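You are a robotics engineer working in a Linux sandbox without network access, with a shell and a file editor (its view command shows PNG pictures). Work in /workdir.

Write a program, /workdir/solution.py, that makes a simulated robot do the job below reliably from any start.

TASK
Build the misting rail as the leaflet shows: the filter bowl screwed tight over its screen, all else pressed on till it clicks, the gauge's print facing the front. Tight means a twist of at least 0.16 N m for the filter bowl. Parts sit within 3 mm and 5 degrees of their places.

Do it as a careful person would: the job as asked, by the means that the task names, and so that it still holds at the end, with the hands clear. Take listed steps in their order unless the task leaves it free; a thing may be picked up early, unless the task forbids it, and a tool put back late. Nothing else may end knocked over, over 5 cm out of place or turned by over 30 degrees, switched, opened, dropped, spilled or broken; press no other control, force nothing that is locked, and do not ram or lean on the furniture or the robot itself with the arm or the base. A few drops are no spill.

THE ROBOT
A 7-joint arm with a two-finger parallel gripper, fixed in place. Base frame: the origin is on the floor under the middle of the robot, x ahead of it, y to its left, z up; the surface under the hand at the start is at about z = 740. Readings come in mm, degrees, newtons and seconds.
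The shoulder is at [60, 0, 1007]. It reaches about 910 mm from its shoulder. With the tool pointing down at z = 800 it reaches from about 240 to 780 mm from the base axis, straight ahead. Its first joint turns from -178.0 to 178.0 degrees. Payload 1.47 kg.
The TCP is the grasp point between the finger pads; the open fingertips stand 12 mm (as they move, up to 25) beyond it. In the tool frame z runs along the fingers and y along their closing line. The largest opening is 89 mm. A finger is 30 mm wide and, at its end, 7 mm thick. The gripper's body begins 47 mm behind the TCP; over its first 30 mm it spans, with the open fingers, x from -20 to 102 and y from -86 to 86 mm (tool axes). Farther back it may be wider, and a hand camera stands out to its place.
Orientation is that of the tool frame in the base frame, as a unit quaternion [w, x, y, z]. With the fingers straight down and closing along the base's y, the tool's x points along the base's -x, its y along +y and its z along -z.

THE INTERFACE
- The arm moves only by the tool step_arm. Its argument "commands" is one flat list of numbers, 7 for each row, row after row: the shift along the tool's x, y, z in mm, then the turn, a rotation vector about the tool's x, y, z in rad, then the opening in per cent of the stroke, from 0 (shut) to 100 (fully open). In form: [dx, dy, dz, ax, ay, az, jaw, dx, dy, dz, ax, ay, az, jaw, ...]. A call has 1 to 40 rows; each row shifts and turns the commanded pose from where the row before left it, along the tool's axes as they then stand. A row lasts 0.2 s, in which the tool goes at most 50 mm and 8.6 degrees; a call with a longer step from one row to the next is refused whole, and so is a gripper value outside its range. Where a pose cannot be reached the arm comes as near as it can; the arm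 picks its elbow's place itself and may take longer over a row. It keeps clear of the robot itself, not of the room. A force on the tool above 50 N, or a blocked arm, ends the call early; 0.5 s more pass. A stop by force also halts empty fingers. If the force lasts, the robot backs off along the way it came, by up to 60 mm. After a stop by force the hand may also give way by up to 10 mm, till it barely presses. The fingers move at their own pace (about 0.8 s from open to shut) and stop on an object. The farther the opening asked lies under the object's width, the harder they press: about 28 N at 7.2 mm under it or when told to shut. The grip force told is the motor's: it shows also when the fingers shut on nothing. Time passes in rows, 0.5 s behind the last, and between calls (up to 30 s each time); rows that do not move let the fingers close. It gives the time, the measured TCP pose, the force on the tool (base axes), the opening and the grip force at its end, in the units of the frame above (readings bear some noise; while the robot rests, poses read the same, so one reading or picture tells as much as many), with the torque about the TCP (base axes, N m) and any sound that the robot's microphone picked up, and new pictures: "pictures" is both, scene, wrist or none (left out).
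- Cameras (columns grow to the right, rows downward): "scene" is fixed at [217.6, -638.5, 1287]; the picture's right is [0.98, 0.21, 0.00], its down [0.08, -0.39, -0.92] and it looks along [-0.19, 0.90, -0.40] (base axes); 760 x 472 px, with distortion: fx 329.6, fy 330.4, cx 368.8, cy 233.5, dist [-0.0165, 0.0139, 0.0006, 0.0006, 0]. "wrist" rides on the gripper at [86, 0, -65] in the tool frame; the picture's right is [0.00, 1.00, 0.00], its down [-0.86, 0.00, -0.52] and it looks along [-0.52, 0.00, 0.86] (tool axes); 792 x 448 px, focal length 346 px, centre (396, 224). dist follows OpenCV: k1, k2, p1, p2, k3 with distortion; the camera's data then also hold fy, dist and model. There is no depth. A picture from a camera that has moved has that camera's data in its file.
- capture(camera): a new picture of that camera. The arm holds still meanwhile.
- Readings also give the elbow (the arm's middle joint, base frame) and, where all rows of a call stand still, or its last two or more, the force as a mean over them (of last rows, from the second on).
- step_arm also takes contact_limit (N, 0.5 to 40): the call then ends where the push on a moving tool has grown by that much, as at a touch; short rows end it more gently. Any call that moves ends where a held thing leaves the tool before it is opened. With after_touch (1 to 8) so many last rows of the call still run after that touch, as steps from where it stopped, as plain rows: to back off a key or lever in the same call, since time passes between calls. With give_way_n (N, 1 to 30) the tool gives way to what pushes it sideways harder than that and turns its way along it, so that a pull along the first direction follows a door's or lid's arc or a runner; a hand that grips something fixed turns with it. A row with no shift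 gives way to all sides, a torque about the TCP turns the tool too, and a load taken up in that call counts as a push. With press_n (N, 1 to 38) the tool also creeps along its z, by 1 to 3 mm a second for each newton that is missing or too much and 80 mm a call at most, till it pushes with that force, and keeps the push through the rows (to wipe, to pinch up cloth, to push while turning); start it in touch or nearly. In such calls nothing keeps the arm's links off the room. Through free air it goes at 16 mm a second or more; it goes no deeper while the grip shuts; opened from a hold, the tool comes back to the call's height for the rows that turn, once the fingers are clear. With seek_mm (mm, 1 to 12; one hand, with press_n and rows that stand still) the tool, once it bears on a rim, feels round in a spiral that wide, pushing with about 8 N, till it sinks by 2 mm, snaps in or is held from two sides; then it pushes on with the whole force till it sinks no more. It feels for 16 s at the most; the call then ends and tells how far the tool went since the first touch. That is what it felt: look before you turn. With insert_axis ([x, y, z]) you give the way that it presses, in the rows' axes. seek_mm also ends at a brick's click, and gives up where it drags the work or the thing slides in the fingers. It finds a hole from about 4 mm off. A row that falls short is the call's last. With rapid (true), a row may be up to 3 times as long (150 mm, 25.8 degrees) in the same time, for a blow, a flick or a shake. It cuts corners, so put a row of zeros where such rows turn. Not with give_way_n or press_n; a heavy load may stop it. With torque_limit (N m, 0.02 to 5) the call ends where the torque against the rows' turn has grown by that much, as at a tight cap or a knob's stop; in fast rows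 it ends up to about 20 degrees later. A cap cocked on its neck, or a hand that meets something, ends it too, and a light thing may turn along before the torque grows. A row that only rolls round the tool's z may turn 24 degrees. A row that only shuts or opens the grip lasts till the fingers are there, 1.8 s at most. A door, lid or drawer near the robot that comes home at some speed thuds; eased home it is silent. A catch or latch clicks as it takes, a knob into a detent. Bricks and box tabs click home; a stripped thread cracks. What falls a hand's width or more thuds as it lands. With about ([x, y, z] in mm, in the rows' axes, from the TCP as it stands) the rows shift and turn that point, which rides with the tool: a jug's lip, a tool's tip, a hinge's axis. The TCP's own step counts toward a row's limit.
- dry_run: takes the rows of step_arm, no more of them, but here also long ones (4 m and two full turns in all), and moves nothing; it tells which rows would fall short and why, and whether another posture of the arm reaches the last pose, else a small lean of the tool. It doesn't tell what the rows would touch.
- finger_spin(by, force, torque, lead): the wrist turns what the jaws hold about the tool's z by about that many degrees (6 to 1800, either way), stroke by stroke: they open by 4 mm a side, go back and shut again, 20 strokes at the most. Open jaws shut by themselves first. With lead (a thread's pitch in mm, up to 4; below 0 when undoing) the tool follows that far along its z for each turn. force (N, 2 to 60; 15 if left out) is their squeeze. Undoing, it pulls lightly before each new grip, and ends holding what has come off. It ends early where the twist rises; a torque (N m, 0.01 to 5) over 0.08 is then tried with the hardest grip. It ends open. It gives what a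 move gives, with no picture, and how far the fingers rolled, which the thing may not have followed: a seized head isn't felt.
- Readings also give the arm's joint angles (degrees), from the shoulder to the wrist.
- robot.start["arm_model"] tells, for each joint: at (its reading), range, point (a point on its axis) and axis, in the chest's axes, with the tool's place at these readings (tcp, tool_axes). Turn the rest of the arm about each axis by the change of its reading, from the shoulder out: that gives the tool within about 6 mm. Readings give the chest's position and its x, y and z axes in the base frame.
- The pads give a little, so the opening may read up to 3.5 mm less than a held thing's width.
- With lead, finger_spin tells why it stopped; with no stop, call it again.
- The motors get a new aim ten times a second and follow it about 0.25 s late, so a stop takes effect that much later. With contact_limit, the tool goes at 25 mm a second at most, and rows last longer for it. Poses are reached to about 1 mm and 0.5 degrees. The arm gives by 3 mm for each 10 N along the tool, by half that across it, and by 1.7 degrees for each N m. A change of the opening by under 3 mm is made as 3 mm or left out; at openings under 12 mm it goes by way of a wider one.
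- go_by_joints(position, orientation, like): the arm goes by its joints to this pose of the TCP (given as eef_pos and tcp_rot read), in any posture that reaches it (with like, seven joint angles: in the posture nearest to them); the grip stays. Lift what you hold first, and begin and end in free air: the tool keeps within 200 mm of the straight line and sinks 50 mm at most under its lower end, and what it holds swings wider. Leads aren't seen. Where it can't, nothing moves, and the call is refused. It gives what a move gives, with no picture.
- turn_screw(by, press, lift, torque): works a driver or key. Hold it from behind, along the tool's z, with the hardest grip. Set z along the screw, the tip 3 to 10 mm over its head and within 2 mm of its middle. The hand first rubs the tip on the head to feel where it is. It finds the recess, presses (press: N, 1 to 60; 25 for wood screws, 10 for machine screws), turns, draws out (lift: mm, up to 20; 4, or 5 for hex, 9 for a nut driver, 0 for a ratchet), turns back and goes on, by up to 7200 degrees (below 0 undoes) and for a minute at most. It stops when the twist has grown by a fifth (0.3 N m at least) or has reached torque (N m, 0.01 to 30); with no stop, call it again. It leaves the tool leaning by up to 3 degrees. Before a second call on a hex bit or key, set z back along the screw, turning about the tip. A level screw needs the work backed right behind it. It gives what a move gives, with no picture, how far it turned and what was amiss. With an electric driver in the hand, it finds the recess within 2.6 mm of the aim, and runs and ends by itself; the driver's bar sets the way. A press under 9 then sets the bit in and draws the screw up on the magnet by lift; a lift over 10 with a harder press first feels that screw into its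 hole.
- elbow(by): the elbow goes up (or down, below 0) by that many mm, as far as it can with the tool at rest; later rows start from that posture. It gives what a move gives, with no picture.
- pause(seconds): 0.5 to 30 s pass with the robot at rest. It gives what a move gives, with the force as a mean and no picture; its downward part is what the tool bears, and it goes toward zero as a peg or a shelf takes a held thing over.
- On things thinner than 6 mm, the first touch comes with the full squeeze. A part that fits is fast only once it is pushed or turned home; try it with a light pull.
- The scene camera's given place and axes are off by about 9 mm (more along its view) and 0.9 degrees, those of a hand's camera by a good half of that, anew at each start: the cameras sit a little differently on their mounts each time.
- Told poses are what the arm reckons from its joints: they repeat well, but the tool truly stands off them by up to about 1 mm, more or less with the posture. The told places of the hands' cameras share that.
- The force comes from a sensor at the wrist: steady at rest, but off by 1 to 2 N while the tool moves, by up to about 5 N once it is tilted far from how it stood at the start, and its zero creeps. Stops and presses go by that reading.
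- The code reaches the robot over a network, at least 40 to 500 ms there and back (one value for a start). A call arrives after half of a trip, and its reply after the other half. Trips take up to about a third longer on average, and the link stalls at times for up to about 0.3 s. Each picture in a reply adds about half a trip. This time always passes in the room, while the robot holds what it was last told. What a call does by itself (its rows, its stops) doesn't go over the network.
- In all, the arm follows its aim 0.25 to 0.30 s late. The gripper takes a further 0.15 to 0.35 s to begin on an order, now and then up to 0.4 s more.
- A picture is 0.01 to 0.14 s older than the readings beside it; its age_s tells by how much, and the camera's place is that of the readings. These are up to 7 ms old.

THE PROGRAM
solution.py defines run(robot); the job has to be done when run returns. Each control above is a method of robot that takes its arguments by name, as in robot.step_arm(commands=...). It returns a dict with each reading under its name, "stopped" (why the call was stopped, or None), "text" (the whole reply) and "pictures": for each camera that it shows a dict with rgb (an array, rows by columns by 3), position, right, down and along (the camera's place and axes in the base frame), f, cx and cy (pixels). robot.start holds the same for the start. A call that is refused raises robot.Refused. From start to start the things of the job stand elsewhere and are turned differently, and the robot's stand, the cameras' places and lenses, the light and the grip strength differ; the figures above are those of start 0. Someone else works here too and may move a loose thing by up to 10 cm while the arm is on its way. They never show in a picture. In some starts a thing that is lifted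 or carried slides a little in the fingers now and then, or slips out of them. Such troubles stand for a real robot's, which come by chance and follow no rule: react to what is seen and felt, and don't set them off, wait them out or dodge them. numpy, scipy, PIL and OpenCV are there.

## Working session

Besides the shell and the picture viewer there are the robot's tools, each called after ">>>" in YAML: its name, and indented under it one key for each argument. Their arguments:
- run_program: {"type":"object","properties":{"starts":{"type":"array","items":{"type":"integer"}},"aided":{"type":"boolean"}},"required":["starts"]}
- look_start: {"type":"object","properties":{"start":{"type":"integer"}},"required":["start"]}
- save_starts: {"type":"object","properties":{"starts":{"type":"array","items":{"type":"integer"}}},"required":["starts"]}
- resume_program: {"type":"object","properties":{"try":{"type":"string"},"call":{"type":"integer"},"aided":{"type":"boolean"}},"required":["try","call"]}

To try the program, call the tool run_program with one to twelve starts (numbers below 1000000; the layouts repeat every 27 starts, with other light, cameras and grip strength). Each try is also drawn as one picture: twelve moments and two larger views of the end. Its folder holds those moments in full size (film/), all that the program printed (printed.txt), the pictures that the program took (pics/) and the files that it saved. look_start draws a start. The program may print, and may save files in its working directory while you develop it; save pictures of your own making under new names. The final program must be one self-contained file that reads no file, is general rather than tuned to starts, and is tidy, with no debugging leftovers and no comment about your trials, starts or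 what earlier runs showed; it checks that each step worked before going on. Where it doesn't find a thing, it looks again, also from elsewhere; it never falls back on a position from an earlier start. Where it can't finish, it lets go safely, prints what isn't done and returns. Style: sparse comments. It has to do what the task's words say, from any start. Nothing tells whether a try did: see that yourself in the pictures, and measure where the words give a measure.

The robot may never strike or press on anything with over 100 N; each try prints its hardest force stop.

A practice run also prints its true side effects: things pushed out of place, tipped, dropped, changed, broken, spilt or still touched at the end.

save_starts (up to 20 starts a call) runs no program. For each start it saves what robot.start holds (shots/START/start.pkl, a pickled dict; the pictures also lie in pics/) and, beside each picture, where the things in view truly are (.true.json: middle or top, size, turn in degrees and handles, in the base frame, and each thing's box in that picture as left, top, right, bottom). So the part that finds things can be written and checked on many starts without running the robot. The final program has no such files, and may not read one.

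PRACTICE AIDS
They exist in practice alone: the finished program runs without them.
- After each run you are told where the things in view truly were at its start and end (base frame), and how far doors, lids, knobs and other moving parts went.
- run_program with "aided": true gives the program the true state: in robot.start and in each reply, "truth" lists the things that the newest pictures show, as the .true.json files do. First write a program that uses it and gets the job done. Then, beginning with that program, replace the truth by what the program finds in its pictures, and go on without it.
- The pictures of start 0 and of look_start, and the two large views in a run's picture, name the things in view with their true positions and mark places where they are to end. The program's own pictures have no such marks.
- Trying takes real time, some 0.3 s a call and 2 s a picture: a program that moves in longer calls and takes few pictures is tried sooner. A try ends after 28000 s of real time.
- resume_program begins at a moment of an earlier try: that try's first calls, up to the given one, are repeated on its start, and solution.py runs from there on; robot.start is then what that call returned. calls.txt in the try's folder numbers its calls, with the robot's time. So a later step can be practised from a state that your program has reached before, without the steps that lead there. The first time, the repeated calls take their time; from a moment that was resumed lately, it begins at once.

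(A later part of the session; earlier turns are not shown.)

```bash
cd /workdir && cat src/3_finding.py
```

```text
# How steeply a part's axis rises when it has tipped over onto the rims of its stem and its head.
TIPPED = {'valve wheel': 27.0, 'pressure gauge': 36.0}


class Ground:
    """Views merged into maps of a level plane."""

    CELL, REACH = 3.0, 960.0

    def __init__(self, views, height, screens=()):
        line = np.arange(-self.REACH, self.REACH, self.CELL)
        self.points = np.stack([*np.meshgrid(line, line, indexing='ij'), np.full((len(line),) * 2, height)], -1)
        flat = self.points.reshape(-1, 3)
        inside = np.flatnonzero((norm(flat[:, :2]) < self.REACH) & (norm(flat[:, :2]) > 240))
        self.lookups, count = [], np.zeros(len(flat))
        for view in views:
            pixels = view.project(flat[inside])
            near = ((pixels > 0) & (pixels < view.size)).all(1) & (norm(flat[inside] - view.pose()[0]) < 800)
            cells, pixels = inside[near], pixels[near]
            shown = view.shows(flat[cells]) & (view.pick(silhouette(view, screens), pixels) == 0)
            self.lookups.append((view, np.int32(cells[shown]), np.int16(np.rint(pixels[shown]))))
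            count[cells[shown]] += 1
        self.count = count.reshape(self.points.shape[:2])

    def merged(self, name):
        total = np.zeros(self.count.size, np.float32)
        for view, cells, pixels in self.lookups:
            total[cells] += view.sample(name, pixels)
        return total.reshape(self.count.shape) / np.maximum(self.count, 1)

    def blobs(self, level, size, least, most):
        """The middles of the strongest blobs of about that size."""
        spread = size / self.CELL / 3
        response = cv2.GaussianBlur(level, (0, 0), spread) - cv2.GaussianBlur(level, (0, 0), 2.5 * spread)
        peaks = (response == ndimage.maximum_filter(response, 5)) & (response > least)
        return self.points[peaks][np.argsort(-response[peaks])[:most]]


def silhouette(view, blocks):
    mask = np.zeros(view.size[::-1], np.uint8)
    pos, rot = view.pose()
    for block in blocks:
        corners = block.corners()
        points = np.vstack([np.linspace(a, b, 6) for a, b in itertools.combinations(corners, 2)])
        points = points[(points - pos) @ rot[:, 2] > 30]
        if len(points) > 2:
            cv2.fillConvexPoly(mask, cv2.convexHull(np.int32(view.project(points))), 1)
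    return mask


def agreement(views, leaflet):
    """How well the views agree on what is printed on the leaflet's face (0 to 1)."""
    across, up = np.meshgrid(np.arange(-200.0, 200.0, 4.0), np.arange(10.0, 290.0, 4.0))
    points = leaflet.origin + np.stack([across, 0 * up, up], -1) @ leaflet.rot.T
    prints = []
    for view in views:
        grey = view.sample('smooth', view.project(points)).mean(2)
        detail = np.tanh((cv2.GaussianBlur(grey, (0, 0), 1.5) - cv2.GaussianBlur(grey, (0, 0), 5)) / 4)
        prints.append((detail * view.shows(points)).ravel())
    prints, pairs = np.array(prints), np.triu_indices(len(views), 1)
    product, power = prints @ prints.T, (prints * prints) @ (prints != 0).T
    return product[pairs].sum() / (np.sqrt(power * power.T)[pairs].sum() + 1e-6)


def find_leaflets(views):
    """The standing leaflets, from printed features that two views share."""
    sift, features, points = cv2.SIFT_create(contrastThreshold=0.02), [], [np.zeros((0, 3))]
    for view in views:
        keys, codes = sift.detectAndCompute(np.uint8(np.clip(view.map('smooth').mean(2), 0, 255)), None)
        if len(keys) > 2:
            features.append((view.pose()[0], unit(view.rays(np.array([k.pt for k in keys]))), codes))
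    for (a, rays_a, codes_a), (b, rays_b, codes_b) in itertools.combinations(features, 2):
        if not 60 < norm(a - b) < 330:
            continue
        pairs = np.array([(m.queryIdx, m.trainIdx) for m, n in cv2.BFMatcher().knnMatch(codes_a, codes_b, k=2)
                          if m.distance < 0.75 * n.distance], int).reshape(-1, 2)
        ray_a, ray_b = rays_a[pairs[:, 0]], rays_b[pairs[:, 1]]
        across = np.cross(ray_a, ray_b)
        square = (across * across).sum(1) + 1e-9
        on_a = a + ray_a * ((np.cross(b - a, ray_b) * across).sum(1) / square)[:, None]
        on_b = b + ray_b * ((np.cross(b - a, ray_a) * across).sum(1) / square)[:, None]
        points.append((on_a + on_b)[(norm(on_a - on_b) < 8) & (square > 0.02)] / 2)
    points = np.vstack(points)
    points = points[(points[:, 2] > BENCH + 10) & (points[:, 2] < BENCH + 280) & (norm(points[:, :2]) < 1250)]
    points = np.unique(np.round(points / 8), axis=0) * 8

    leaflets = []
    while len(points) > 25 and len(leaflets) < 3:
        best = (0,)
        for yaw in range(0, 360, 2):
            rot = turn(yaw * UP) @ turn([-27.0, 0.0, 0.0])
            local = (points - BENCH * UP) @ rot
            votes, xs, ys = np.histogram2d(local[:, 0], local[:, 1], (np.arange(-1300, 1300, 20), np.arange(200, 1300, 4)))
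            votes = cv2.boxFilter(votes, -1, (5, 21), normalize=False, borderType=cv2.BORDER_CONSTANT)
            i, j = np.unravel_index(votes.argmax(), votes.shape)
            if votes[i, j] > best[0]:
                best = votes[i, j], rot, local, (abs(local[:, 0] - xs[i] - 10) < 215) & (abs(local[:, 1] - ys[j] - 2) < 12)
        if best[0] < 25:
            break
        _, rot, local, on = best
        slope = np.polyfit(local[on, 0], local[on, 1], 1)[0]
        rot = turn(np.degrees(slope) / rot[2, 2] * UP) @ rot
        local = (points - BENCH * UP) @ rot
        left, right = np.percentile(local[on, 0], (0.5, 99.5))
        half = 210 + max(420 - (right - left), 0) / 2
        face = np.median(local[on, 1])
        origin = BENCH * UP + rot @ [(left + right) / 2, face, -face * rot[2, 1] / rot[2, 2]]
        leaflet = Block(origin, rot, (-half, -3, 0), (half, 12, 300))
        stand = Block(origin, turn(bearing(rot[:, 0]) * UP), (-half, 50, 0), (half, 195, 100))
        large = np.ptp(points[on, 2]) > 70 and right - left > 150
        if large and agreement(views, leaflet) > (0.55 if leaflets else 0.3):
            leaflets.append((leaflet, stand))
        points = points[leaflet.distance(points) > 40]
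    return [block for pair in leaflets for block in pair]


def find_rail(views, leaflets):
    """The manifold, roughly: a dark head with a row of brass specks."""
    ground = Ground(views, RAIL_TOP + 7, leaflets)
    yaws, along = np.arange(0.0, 360.0, 1.5), np.array(STATIONS[1:]) - STATIONS[0]
    along = np.r_[along, along - 21]
    best = (0.0,)
    for head in ground.blobs(ground.merged('odd') * ground.merged('dark'), 26, 0.03, 25):
        spots = head + heading(yaws)[:, None] * along[:, None]
        total, count = np.zeros(spots.shape[:2]), np.full(spots.shape[:2], 0.5)
        for view in views:
            shown = view.shows(spots)
            total += shown * view.sample('speck', view.project(spots))
            count += shown
        mean = total / count
        merit = np.sqrt((mean[:, :6] - mean[:, 6:]).clip(0)).mean(1) ** 2
        if merit.max() > best[0]:
            best = merit.max(), head, yaws[merit.argmax()]
    if best[0] < 0.2:
        return None
    return Rail(*(best[1] - STATIONS[0] * heading(best[2]))[:2], best[2])


def align_rail(views, rail, marks, reach, calibrate=False):
    """Refines the manifold's pose from the parts that stand on it, and the camera's mounting if asked."""
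    camera, marks = views[0].camera, [mark.within(rail.origin, rail.rot) for mark in marks]
    spread = np.array([8, 8, 3] + ([6, 6, 6, 0.8, 0.8, 0.8] if calibrate else []))
    pose, mount, x = rail.pose, camera.mount, np.zeros(len(spread))

    def model(x):
        origin, rot = np.array([*(pose[:2] + x[:2]), RAIL_TOP]), turn((pose[2] + x[2]) * UP)
        return [mark.carried(origin, rot) for mark in marks], mount + (x[3:] if calibrate else 0)

    def errors(x):
        parts, eye = model(x)
        return np.concatenate([merit * (view.project(parts[i].middle, eye) - pixel)
                               for view, i, pixel, merit in sights] + [0.3 * x / spread])

    for search in (reach, 4):
        sights = []
        for view, (i, part) in itertools.product(views, enumerate(model(0 * x)[0])):
            merit, shift = match(view, part, search)
            if merit and merit > 0.3:
                sights.append((view, i, view.project(part.middle) + shift, merit))
        if len(sights) < len(spread) or len({sight[1] for sight in sights}) < 3:
            return None
        x = least_squares(errors, 0 * x, loss='soft_l1', f_scale=3.0).x
        x = least_squares(errors, x, loss='cauchy', f_scale=0.7).x
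        pose, mount = pose + x[:3], model(x)[1]
        camera.mount = mount
    x = fit(views, model, spread, (3, 2, 1.5))
    camera.mount = model(x)[1]
    return Rail(*(pose + x[:3]))


def nearest_views(views, part, screens, count=4):
    points = np.linspace(part.foot, part.foot + part.axis * part.shape.length, 4) + 4 * UP
    ranked = sorted(views, key=lambda view: norm(view.pose()[0] - part.middle))
    return list(itertools.islice((v for v in ranked if v.shows(points, 20).all()
                                  and unhidden(v, points, screens).mean() > 0.7), count))


def rate(views, part, screens=(), slack=1.5):
    merits = [match(view, part, slack, screens)[0] for view in views]
    merits = [merit for merit in merits if merit is not None]
    return np.mean(merits) if merits else 0.0


def rests(kind, spot, unusual):
    """The ways in which a part may rest; the kit comes in the usual ones."""
    upright = [resting(kind, spot, UP)]
    lying = [resting(kind, spot, heading(yaw)) for yaw in np.arange(0.0, 360.0, 10 if 'riser' in kind else 20)]
    if unusual:
        overturned = [resting(kind, spot, -UP)] if kind in (*TIPPED, 'filter bowl') else []
        tipped = [resting(kind, spot, turn(TIPPED[kind] * np.cross(part.axis, UP)) @ part.axis)
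                  for part in lying if kind in TIPPED]
        return upright + lying + overturned + tipped
    return lying if 'nozzle' in kind else upright + lying if 'bowl' in kind else [] if 'riser' in kind else upright


def best_rest(views, poses, reach, screens):
    """The pose that fits the views best once it is shifted and refined, and its merit."""
    tries = []
    for view, pose in itertools.product(views[:2], poses):
        merit, shift = match(view, pose, reach)
        if merit and merit > 0.22:
            tries.append((merit, slid(view, pose, shift)))
    tries = [part for _, part in sorted(tries, key=lambda t: -t[0])[:12]]
    tries.sort(key=lambda part: -rate(views, part, slack=2.5))
    found = [settle(views, part, reaches=(4, 3, 2)) for part in tries[:3]]
    return max(((rate(views, part, screens), part) for part in found), key=lambda f: f[0], default=(0.0, None))


def find_strip(ground):
    """The wooden strip with the risers' pegs."""
    wood = cv2.morphologyEx(np.uint8(ground.merged('wood') > 0.3), cv2.MORPH_CLOSE, np.ones((7, 7)))
    labels, count = ndimage.label(cv2.morphologyEx(wood, cv2.MORPH_OPEN, np.ones((3, 3))))
    strips = []
    for label in range(1, count + 1):
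        cells = ground.points[labels == label, :2].astype(np.float32)
        centre, (long, wide), yaw = cv2.minAreaRect(cells)
        if wide > long:
            long, wide, yaw = wide, long, yaw + 90
        if abs(long - 182) < 22 and abs(wide - 52) < 16:
            strips.append(Block(np.array([*centre, BENCH]), turn(yaw * UP), (-92, -27, 0), (92, 27, 27)))
    return min(strips, key=lambda strip: norm(strip.origin), default=None)


def find_parts(views, kinds, centre, radius, blocks, known=(), unusual=False):
    """Candidates (merit, part) of these kinds that stand apart from what is known, best first."""
    ground = Ground(views, BENCH + 12, blocks)
    screens = [*blocks, *known]
    found = []
    strip = find_strip(ground) if any('riser' in kind for kind in kinds) else None
    if strip:
        for along, kind in itertools.product((-66, -22, 22, 66), kinds):
            if 'riser' in kind:
                peg = resting(kind, strip.origin + along * strip.rot[:, 0], UP, PEG_FOOT)
                found.append(best_rest(nearest_views(views, peg, screens), [peg], 12, screens))
    colours = {colour: ground.merged(colour) for colour in ('red', 'orange', 'blue')}
    tinted, plain = ground.merged('tinted'), ground.merged('plain')
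    for spot in ground.blobs(ground.merged('odd') * (ground.count >= min(2, len(views))), 22, 0.06, 60):
        if norm(spot - centre) > radius or any(solid.distance(spot) < 4 for solid in screens + ([strip] if strip else [])):
            continue
        away = norm(ground.points - spot)
        near, around = away < 10, (away > 30) & (away < 55) & (ground.count > 0)
        alone = around.any() and plain[around].mean() > 0.5
        for kind in kinds:
            colour = next((c for c in colours if c in SHAPES[kind].colours), None)
            likely = colours[colour][near].mean() > 0.2 if colour else alone and tinted[near].mean() < 0.5
            poses = rests(kind, spot, unusual) if likely else []
            if poses:
                nearest = nearest_views(views, poses[0], screens)
                found.append(best_rest(nearest, poses, 6 + 0.35 * SHAPES[kind].length, screens))
    found = [(merit, part) for merit, part in found
             if part and all(solid.distance(part.middle) > 3 for solid in screens)]
    return sorted(found, key=lambda f: -f[0]), strip


class Clutter:
    """Whatever else stands about: the space, up from the bench, that no view shows to be empty."""

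    CELL, REACH, LEVELS = 8.0, 1000.0, 15

    def __init__(self, views, known):
        line = np.arange(-self.REACH, self.REACH, self.CELL)
        cells = np.stack([*np.meshgrid(line, line, indexing='ij'), np.full((len(line),) * 2, BENCH)], -1)
        standing = (norm(cells[..., :2]) > 400) & (norm(cells[..., :2]) < self.REACH - 50)
        filled = np.zeros((*standing.shape, self.LEVELS + 3), bool)
        for level in range(1, self.LEVELS):
            points = cells[standing] + level * self.CELL * UP
            odd, count = np.zeros(len(points)), np.zeros(len(points))
            for view in views:
                shown = np.flatnonzero(view.shows(points) & (norm(points - view.pose()[0]) < 800))
                odd[shown] += view.sample('thing', view.project(points[shown]))
                count[shown] += 1
            solid = (odd >= 3) & (odd > 0.85 * count)
            solid[solid] = np.min([thing.distance(points[solid]) for thing in known], 0) > 16
            filled[standing, level:level + 3] |= solid[:, None]
            standing[standing.copy()] = solid
            standing = ndimage.binary_dilation(standing, np.ones((3, 3)))
        self.field = ndimage.distance_transform_edt(~filled) * self.CELL - self.CELL / 2

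    def distance(self, points):
        at = (points - [-self.REACH, -self.REACH, BENCH]) / self.CELL
        inside = np.clip(at, 0, np.array(self.field.shape) - 1)
        field = ndimage.map_coordinates(self.field, inside.reshape(-1, 3).T, order=1)
        return np.hypot(field.reshape(points.shape[:-1]).clip(0), norm(at - inside) * self.CELL)


def read_dial(views, gauge):
    """The gauge turned so that its x runs along the print, from the needle and the scale's ticks."""
    angles = np.arange(0.0, 360.0, 0.5)
    needle, ticks = np.zeros(len(angles)), np.zeros(len(angles))
    for view in views:
        def ring(radii):
            points = gauge.foot + (radii[:, None, None] * heading(angles) + 30 * UP) @ gauge.rot.T
            return view.interpolate('tone', view.project(points)).mean(0)
        needle += ring(np.arange(4.0, 11.5, 0.5))[:, 1]
        ticks -= ring(np.arange(13.8, 16.3, 0.4))[:, 0]
    needle = ndimage.gaussian_filter1d(needle - np.median(needle), 4, mode='wrap')
    ticks = ndimage.gaussian_filter1d(ticks, 2, mode='wrap') - ndimage.gaussian_filter1d(ticks, 16, mode='wrap')
    if needle.max() < 0.08:
        raise Trouble("the gauge's print cannot be made out")
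    scale = sum(np.roll(ticks, round(-2 * tick)) for tick in np.arange(-45, 226, 22.5))
    near = np.abs(wrap(angles + 225 - angles[needle.argmax()])) < 10
    return Part(gauge.kind, gauge.foot, gauge.rot @ turn(angles[near][scale[near].argmax()] * UP))


def sight(view, part, reach, screens):
    """The part near its expected place in a close view, and how well it fits there."""
    spins = (0,) if abs(part.axis[2]) > 0.9 else (0, -12, 12, -25, 25, 180, 168, 192)
    return best_rest([view], [part.nudged(0.0, spin * UP) for spin in spins], reach, screens)


def sight_held(view, held):
    """The part in the fingers, given and told in the tool frame.

    A picture tells little along the line of sight, so the part is only moved across it
    unless it has plainly slid or tipped.
    """
    part, closing = held.carried(view.tool_pos, view.tool_rot), view.tool_rot[:, 1]
    ray = unit(part.middle - view.pose()[0])
    ways = np.array([closing, np.cross(closing, ray), ray])

    def refined(start, spread):
        def moved(x):
            return start.nudged(x[:3] @ ways, x[3] * closing)
        return moved(fit([view], lambda x: ([moved(x)], None), spread, (2.5, 2, 1.5)))

    def worth(guess):
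        change = np.abs([*ways @ (guess.middle - part.middle), norm(turn_between(part.rot, guess.rot))])
        return rate([view], guess) - change @ [0.02, 0.005, 0.008, 0.25 / part.shape.length]

    def shifted(start, reach):
        return slid(view, start, match(view, start, reach)[1], ways[:2])

    steady = refined(shifted(part, 2), (1, 1, 1e-3, 1e-3))
    slips = [shifted(part.nudged(depth * ray, tip * closing), 10)
             for depth in (-4, 0, 4, 8) for tip in (-36, -24, -12, 0, 12, 24, 36)]
    slipped = max((refined(guess, (1, 1, 1, 2)) for guess in sorted(slips, key=worth)[-3:]), key=worth)
    best = slipped if worth(slipped) > worth(steady) + 0.05 else steady
    return (best if rate([view], best) > 0.33 else part).within(view.tool_pos, view.tool_rot)
```

```bash
cd /workdir && cat src/4_arm.py src/5_grasps.py
```

```text
CAMERA_AT = np.array([86.0, 0.0, -65.0])
STROKE = 88.8


def tool_frame(yaw, lean=0.0):
    """Fingers down with the camera on the side of yaw; lean swings the fingers to that side."""
    return np.column_stack([heading(yaw), heading(yaw - 90), -UP]) @ turn([0.0, lean, 0.0])


def hand_spheres(opening, width=None):
    """Spheres (x, y, z, radius) around the hand, while it goes from an opening to a width."""
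    tip, half = fingertip(opening if width is None else width), opening / 2
    spheres = [(-44, 0, -108, 29), (92, 0, -81, 31), (55, 0, -110, 20), (0, 0, -72, 31), (0, 0, -195, 54)]
    for side in (-1, 1):
        spheres += [(x, side * (half + y), tip, 0) for x in (-15, 15) for y in (0, 7)]
        spheres += [(x, side * (half + 3.5), tip - 3.5, 3.5) for x in (-11.5, -4, 4, 11.5)]
        spheres += [(x * (15.5 - r), side * (half + r), tip - back, r)
                    for back, r in ((11, 4.5), (21, 6), (33, 7.5)) for x in (-1, 0, 1)]
        spheres += [(x, side * (half + 13), tip - 49, 13) for x in (-5, 5)]
        spheres += [(0, side * (44 + 0.27 * opening), tip - 70, 22), (0, side * 28, -72, 31),
                    (0, side * 22, -108, 38), (0, side * 12, -150, 47)]
    return np.array(spheres, float)


def part_spheres(part):
    spheres = []
    for r, low, high in part.shape.bulk:
        inset = min(0.6 * r, (high - low) / 2)
        for z in np.linspace(low + inset, high - inset, int((high - low) / 12) + 2):
            spheres.append((*(part.foot + z * part.axis), np.hypot(r, inset)))
    return np.array(spheres)


def placed(spheres, pos, rot):
    return pos[:, None] + spheres[:, :3] @ rot.transpose(0, 2, 1)


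def clearance(centres, radii, solids, cap=40.0):
    """The least gap from each set of spheres to the solids."""
    least = np.full(len(centres), cap)
    if len(centres):
        middle = centres.mean(0)
        spread = norm(centres - middle).max(0) + radii
        for solid in solids:
            near = solid.distance(middle) < spread + cap
            if near.any():
                least = np.minimum(least, (solid.distance(centres[:, near]) - radii[near]).min(1))
    return least


class Kinematics:
    """The arm's model, for many postures at once."""

    def __init__(self, start):
        model, chest = start['arm_model'], np.array(start['chest position'])
        self.zero, self.limits = np.array(model['at']), np.array(model['range'])
        self.points, self.axes = np.array(model['point']) + chest, unit(np.array(model['axis']))
        self.tcp, self.tool = np.array(model['tcp']) + chest, np.array(model['tool_axes']).T
        self.shoulder = self.points[1]

    def forward(self, joints):
        """The tool's place and frame, and each joint's place and axis."""
        rot, shift = np.tile(np.eye(3), (len(joints), 1, 1)), np.zeros((len(joints), 3))
        points, axes = [], []
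        for angle, point, axis in zip(np.radians(joints - self.zero).T, self.points, self.axes):
            points.append(rot @ point + shift)
            axes.append(rot @ axis)
            cross = np.cross(np.eye(3), axis)
            angle = angle[:, None, None]
            rot = rot @ (np.eye(3) + np.sin(angle) * cross + (1 - np.cos(angle)) * (cross @ cross))
            shift = points[-1] - rot @ point
        return rot @ self.tcp + shift, rot @ self.tool, np.stack(points, 1), np.stack(axes, 1)

    def natural(self, pos, rot):
        """Elbow-up postures from which to look for these poses."""
        joints = np.tile([0.0, 15, 0, 95, 0, 70, 0], (len(pos), 1))
        joints[:, 0] = bearing(pos - 200 * rot[:, :, 2] - self.shoulder)
        left = self.forward(joints)[1].transpose(0, 2, 1) @ rot
        joints[:, 6] = np.degrees(np.arctan2(left[:, 1, 0] - left[:, 0, 1], left[:, 0, 0] + left[:, 1, 1]))
        return joints

    def solve(self, pos, rot, near=None):
        """Postures for the poses, and what each costs in comfort (inf if out of reach)."""
        joints = self.natural(pos, rot) if near is None else np.array(np.broadcast_to(near, (len(pos), 7)))
        solved, busy = np.zeros(len(pos), bool), np.arange(len(pos))
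        for _ in range(30):
            if not len(busy):
                break
            at, facing, points, axes = self.forward(joints[busy])
            error = np.hstack([(pos[busy] - at) / 300,
                               Rotation.from_matrix(rot[busy] @ facing.transpose(0, 2, 1)).as_rotvec()])
            slope = np.concatenate([np.cross(axes, at[:, None] - points) / 300, axes], 2)
            step = (slope @ np.linalg.solve(slope.transpose(0, 2, 1) @ slope + 5e-4 * np.eye(6),
                                            error[..., None]))[..., 0]
            step *= np.minimum(1, 0.35 / np.maximum(np.abs(step).max(1), 1e-9))[:, None]
            joints[busy] = np.clip(joints[busy] + np.degrees(step), *self.limits.T)
            done = norm(error) < 5e-4
            solved[busy[done]] = True
            busy = busy[~done]
        wrist = self.forward(joints)[2][:, 5] - self.shoulder
        room = np.minimum(joints - self.limits[:, 0], self.limits[:, 1] - joints).min(1)
        solved &= (room > 6) & (norm(wrist) < 645) & (norm(wrist[:, :2]) > 140)
        solved &= (norm((pos - self.shoulder)[:, :2]) > 220) & (joints[:, 5] < 117)
        cost = (np.maximum(30 - room, 0) / 12 + np.maximum(norm(wrist) - 615, 0) / 20
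                + (joints[:, 4] / 75) ** 2 + (joints[:, 2] / 60) ** 2 + np.maximum(joints[:, 5] - 100, 0) / 10)
        return joints, np.where(solved, cost, np.inf)

    def spheres(self, joints, hand):
        """Centres and radii of spheres around the forearm, the wrist and the hand."""
        pos, rot, points, axes = self.forward(joints)
        wrist, across = points[:, 5], axes[:, 5]
        back = axes[:, 4] * np.sign(((points[:, 3] - wrist) * axes[:, 4]).sum(1))[:, None]
        links = [(wrist + side * across, 48) for side in (-70, -25, 25, 70)]
        links += [(wrist + up * back + side * across, 52) for up in (70, 140) for side in (-45, 45)]
        links += [(wrist + 230 * back, 65), (points[:, 3], 80), (pos - 247 * rot[:, :, 2], 54)]
        centres = np.concatenate([placed(hand, pos, rot), np.stack([at for at, _ in links], 1)], 1)
        return centres, np.r_[hand[:, 3], [radius for _, radius in links]]

    def gaps(self, joints, hand, solids):
        """The least gap from the arm and the given hand spheres to the solids and the bench."""
        centres, radii = self.spheres(joints, hand)
        return np.minimum(clearance(centres, radii, solids), (centres[..., 2] - radii).min(1) - BENCH)

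    def reach_down(self, height):
        """How far from the shoulder the tool can point straight down at this height."""
        radii = np.arange(500.0, 800.0, 2.0)
        pos = [*self.shoulder[:2], height] + radii[:, None] * heading(0.0)
        return radii[np.isfinite(self.solve(pos, np.tile(tool_frame(0.0), (len(pos), 1, 1)))[1])].max()

    def radius(self, points):
        return norm((points - self.shoulder)[..., :2])


class Arm:
    """Moves the robot and keeps its latest readings; held is the gripped part in the tool frame."""

    def __init__(self, robot):
        self.robot, self.kin, self.camera = robot, Kinematics(robot.start), Camera()
        self.held, self.held_width, self.clicks = None, 0.0, 0
        self.note(robot.start)
        self.jaw = min(100.0, 100 * self.opening / STROKE)

    def note(self, reply):
        self.pos, self.rot = np.array(reply['eef_pos'], float), quaternion_frame(reply['tcp_rot'])
        self.joints, self.opening = np.array(reply['joint angles'], float), reply['gripper_width']
        self.force = np.array(reply.get('mean force', reply['ft_force']), float)
        self.clicks += any(word in str(reply.get('heard')) for word in ('snap', 'click'))
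        if self.held and self.opening < self.held_width - 6:
            kind, self.held = self.held.kind, None
            raise Trouble(f'the {kind} left the fingers', self.pos)
        return reply

    def call(self, control, **arguments):
        try:
            return self.note(getattr(self.robot, control)(**arguments))
        except self.robot.Refused as refusal:
            raise Trouble(f'{control} was refused: {refusal}') from None

    def check(self, reply):
        if reply['stopped']:
            self.rest()
            raise Trouble(reply['stopped'])

    def send(self, rows, **options):
        return self.call('step_arm', commands=[float(value) for row in rows for value in (*row, self.jaw)], **options)

    def rest(self, rows=2, **options):
        return self.send(np.zeros((rows, 6)), **options)

    def look(self):
        return View(self.rest(pictures='wrist'), self.camera)

    def open(self, opening):
        self.held, self.jaw = None, float(np.clip(100 * opening / STROKE, 0, 100))
        if abs(opening - self.opening) > 1.5:
            self.rest(1)
            self.rest()

    def shut(self):
        self.open(0.0)

    def rows_to(self, pos, rot, stride):
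        shift, spin = pos - self.pos, turn_between(self.rot, rot)
        count = int(min(36, max(norm(shift) / stride, norm(spin) / 6) + 1))
        return [(*(shift @ self.rot @ turn(spin * i / count) / count), *np.radians(spin / count))
                for i in range(count)]

    def glide(self, pos, rot=None, stride=15.0):
        """Goes straight to the pose through free air."""
        rows = self.rows_to(pos, self.rot if rot is None else rot, stride)
        self.check(self.send(rows + [np.zeros(6)] * 3))

    def home_in(self, pos, rot):
        """Glides to the pose and takes out what error is left."""
        for _ in range(3):
            self.glide(pos, rot)
            if norm(pos - self.pos) < 0.3:
                break

    def feel(self, pos, limit=4.0, stride=4.0):
        """Goes towards pos and stops at a touch; tells whether there was one."""
        reply = self.send(self.rows_to(pos, self.rot, stride), contact_limit=limit)
        self.rest()
        return bool(reply['stopped'])

    def nudge(self, shift):
        self.send([(*(shift @ self.rot), 0, 0, 0), np.zeros(6), np.zeros(6)])

    def hemmed_in(self, way, zero):
        """Whether something stops the tool within a few mm when it goes that way."""
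        for steps in range(1, 4):
            self.nudge(1.2 * way)
            stopped = (zero - self.force) @ way > 2
            if stopped:
                break
        self.nudge(-1.2 * steps * way)
        return stopped

    def bear(self, force, zero, until=lambda: False):
        """Goes up or down, giving way sideways, till the tool bears down with that force."""
        for _ in range(25):
            push = self.force - zero
            if until() or (abs(push[2] - force) < 1.2 and norm(push[:2]) < 2.5):
                break
            self.nudge(np.clip([0.35, 0.35, 0.8] * (push - force * UP), (-2.5, -2.5, -3), (2.5, 2.5, 10)))

    def spheres(self):
        hand = hand_spheres(self.opening)
        return np.vstack([hand, part_spheres(self.held)]) if self.held else hand

    def raised(self, joints):
        """Postures above this one, some of them drawn in as well."""
        pos, rot = self.kin.forward(joints[None])[:2]
        inward = -heading(bearing(pos[0] - self.kin.shoulder))
        moves = np.array([up * UP + back * inward for up, back in
                          ((40, 0), (90, 0), (160, 0), (50, 50), (110, 70), (190, 110), (290, 180), (290, 40))])
        found, cost = self.kin.solve(pos + moves, np.repeat(rot, len(moves), 0), joints)
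        return list(found[np.isfinite(cost)])

    def route(self, goal, solids):
        """Postures to pass so that turning the joints evenly keeps clear of everything."""
        spheres, stops = self.spheres(), [self.joints, goal]
        ends = self.kin.forward(np.array(stops))[0]
        end_gaps = self.kin.gaps(np.array(stops), spheres, solids)
        firsts, lasts = self.raised(self.joints), self.raised(goal)
        stops += firsts + lasts

        @functools.cache
        def is_clear(first, last, widening):
            """The gap asked for widens with the distance from the route's ends."""
            a, b = stops[first], stops[last]
            path = np.linspace(a, b, int(np.abs((b - a) * [2, 2, 1, 2, 1, 1, 0.6]).max() / 2) + 3)
            away = norm(self.kin.forward(path)[0][:, None] - ends)
            needed = (np.minimum(0.6 * end_gaps, end_gaps - 1) + widening * away).min(1)
            return (self.kin.gaps(path, spheres, solids) >= np.minimum(needed, 10 + 40 * widening)).all()

        outs = [()] + [(i,) for i in range(2, 2 + len(firsts))]
        ins = [()] + [(i,) for i in range(2 + len(firsts), len(stops))]
        ways = [(0, *a, *b, 1) for a in outs for b in ins]
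        ways.sort(key=lambda way: sum(10 + norm(stops[i] - stops[j]) for i, j in zip(way, way[1:])))
        for widening, way in itertools.product((0.3, 0.1), ways):
            if all(is_clear(*leg, widening) for leg in zip(way, way[1:])):
                return [stops[i] for i in way[1:]]
        raise Trouble('no clear way for the arm')

    def stages(self, start, goal, halvings=3):
        """The postures on the way to the goal, in halves where the tool would stray far from a line."""
        joints = np.linspace(start, goal, 15)
        path = self.kin.forward(joints)[0]
        stray = norm(path - np.linspace(path[0], path[-1], 15)).max()
        if halvings and (stray > 120 or path[:, 2].min() < min(path[0, 2], path[-1, 2]) - 25):
            return self.stages(start, joints[7], halvings - 1) + self.stages(joints[7], goal, halvings - 1)
        return [joints]

    def swing(self, goal):
        for joints in self.stages(self.joints, goal):
            path, rots = self.kin.forward(joints)[:2]
            orientation = np.roll(Rotation.from_matrix(rots[-1]).as_quat(), 1)
            try:
                self.check(self.note(self.robot.go_by_joints(
                    position=path[-1].tolist(), orientation=orientation.tolist(), like=joints[-1].tolist())))
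            except self.robot.Refused:
                for pos, rot in zip(path[2::2], rots[2::2]):
                    self.glide(pos, rot, stride=30)
            if norm(self.pos - path[-1]) > 20:
                raise Trouble('the arm fell short')

    def travel(self, goal, solids):
        for stop in self.route(goal, solids):
            self.swing(stop)

    def viewpoints(self, target, distance, solids):
        """Postures from which the camera sees the target, their comfort costs and their tool frames."""
        rots = np.array([tool_frame(yaw, lean) for yaw in range(0, 360, 15) for lean in (-20, 0, 20, 40, 60)])
        sight = rots @ turn([0.0, -24.0, 0.0])[:, 2]
        pos = target - distance * sight - rots @ CAMERA_AT
        joints, cost = self.kin.solve(pos, rots)
        cost[self.kin.gaps(joints, self.spheres(), solids) < 20] = np.inf
        line = target - sight[:, None] * np.arange(50, distance, 10.0)[:, None]
        cost += 3 * (clearance(line, np.full(line.shape[1], 14.0), solids) < 0)
        good = np.isfinite(cost)
        return joints[good], cost[good], rots[good], sight[good]


ROLLS = turn(np.arange(0.0, 360.0, 10.0)[:, None] * UP)
SPARE = 12.0
LIFT = 45.0


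class Hold:
    """A way to have a part in the fingers; part is given in the tool frame."""

    def __init__(self, part, width, cost=0.0):
        self.part, self.width, self.cost = part, width, cost
        self.skew = abs(part.axis[1]) > 0.3
        self.lean = np.degrees(np.arctan2(part.axis[0], -part.axis[2]))

    def tool_pose(self, part, roll=np.eye(3)):
        rot = part.rot @ roll @ self.part.rot.T
        return part.foot - rot @ self.part.foot, rot


@functools.cache
def holds(kind):
    """For each lean the firmest hold, and shallower ones that keep the fingers off the bench."""
    shape = SHAPES[kind]
    width, low, high = shape.grip
    tip, found = fingertip(width), []
    corners = np.array([[-15, 0, tip], [15, 0, tip]])
    spots = np.array([(x, 0, tip - depth) for x in range(-14, 15) for depth in range(-14, 28)])
    for lean in range(-180, 180, 15):
        rot = turn([0.0, 180.0 - lean, 0.0])
        axis, side = rot[:, 2], rot[:, 0] * np.sign(rot[2, 0])
        feet = spots - axis * (low + high) / 2
        line = feet[:, None] + np.linspace(low, high, 21)[:, None] * axis
        inside = np.minimum(15 - np.abs(line[..., 0]), np.minimum(tip - line[..., 2], line[..., 2] - tip + 34))
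        contact = np.clip(inside / 4, 0, 1).mean(1) * (high - low)
        cost = 12 / np.maximum(contact, 0.1) + norm(spots - [0, 0, tip - 10]) / 20
        top = feet[:, 2] + min(z * axis[2] - r * abs(axis[0]) for r, z in shape.profile)
        cost[(top < -38) | (contact < 4)] = np.inf
        along, across = ((corners - feet[:, None]) @ direction for direction in (axis, side))
        past_end = -along.min(1) if axis[2] < 0 else along.max(1) - shape.length
        past_side = across.max(1) - shape.radius
        picks = set()
        for end_room, side_room in itertools.product((-99, 2.5), (-99, 2.5, 6)):
            allowed = np.where((past_end <= -end_room) & (past_side <= -side_room), cost, np.inf)
            if np.isfinite(allowed.min()):
                picks.add(allowed.argmin())
        found += [Hold(Part(kind, feet[i], rot), width, cost[i]) for i in sorted(picks)]
    return found + ([] if 'riser' in kind else skew_holds(kind))


def skew_holds(kind):
    """Holds across the ends or corners of a lying part, good only to fetch it nearer."""
    shape, found = SHAPES[kind], []
    for lean, skew in itertools.product(range(-45, 61, 15), np.arange(22.5, 360, 22.5)):
        level, up = turn([0.0, -lean, 0.0])[:, 0], -turn([0.0, -lean, 0.0])[:, 2]
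        along, across, _ = heading(skew)
        axis = along * level + [0, across, 0]
        width = shape.length * abs(across) + 2 * shape.radius * abs(along)
        corner = np.array([-15 * np.sign(lean), 0, fingertip(min(width, 2 * shape.radius))])
        rise = min(shape.radius - 2.5, 12)
        reach = np.clip(rise / np.tan(np.radians(max(abs(lean), 1))), 0, 30) - rise * np.tan(np.radians(abs(lean)))
        middle = corner + rise * up + np.sign(lean) * reach / 2 * level
        if skew != 180:
            part = Part(kind, middle - axis * shape.length / 2, np.column_stack([np.cross(up, axis), up, axis]))
            found.append(Hold(part, width, 5 if abs(along) < 0.1 or abs(across) < 0.5 else 7))
    return found


def way_out(rot):
    """The most upward direction in which open fingers slide off a part."""
    closing = rot[..., 1]
    return unit(UP - closing * closing[..., 2:])


def crowding(gap, blocked):
    return np.where(gap > 1, 4 * (np.maximum(14 - gap, 0) / 12) ** 2, blocked)


def grasp_costs(kin, part, ways, obstacles, rolls=ROLLS):
    """For each hold and roll about the part's axis: a cost, and the posture just above the grasp.

    obstacles are pairs of a solid and the cost of being blocked by it.
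    """
    poses = [hold.tool_pose(part, rolls) for hold in ways]
    hands = [hand_spheres(hold.width + SPARE, hold.width) for hold in ways]
    centres, radii = np.concatenate([placed(hand, *pose) for hand, pose in zip(hands, poses)]), hands[0][:, 3]
    pos, rot = (np.concatenate(column) for column in zip(*poses))
    floor = (centres[..., 2] - radii - np.minimum(radii / 4, 8)).min(1) - BENCH
    sideways = np.repeat([0.03 if hold.skew else 0.5 for hold in ways], len(rolls))
    left = np.flatnonzero((floor > 1.5) & (np.abs(rot[:, 2, 1]) < sideways))
    cost, above = np.full(len(pos), np.inf), np.zeros((len(pos), 7))
    joints, cost[left] = kin.solve(pos[left], rot[left])
    joints, left = joints[np.isfinite(cost[left])], left[np.isfinite(cost[left])]
    if len(left):
        out = way_out(rot[left])
        above[left], strain = kin.solve(pos[left] + LIFT * out, rot[left], joints)
        cost[left] = np.maximum(cost[left], strain)
        links, link_radii = kin.spheres(joints, hands[0][:0])
        cost[left[(links[..., 2] - link_radii).min(1) < BENCH + 10]] = np.inf
        for solid, blocked in obstacles:
            gaps = [clearance(centres[left] + rise * out[:, None], radii, [solid], 14)
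                    for rise in np.linspace(0, LIFT, 4)]
            cost[left] += crowding(np.min([*gaps, clearance(links, link_radii + 6, [solid], 14)], 0), blocked)
    return cost.reshape(len(ways), -1), above.reshape(len(ways), -1, 7)


def fitting_cost(hold):
    """What counts against fitting a part in this hold; the bowl is screwed on straight from above."""
    if hold.skew or abs(hold.lean) > (3 if 'bowl' in hold.part.kind else 100):
        return np.inf
    return abs(hold.lean) / 45 + 3 * (hold.lean < -25) + 6 * (hold.lean < -50)
```

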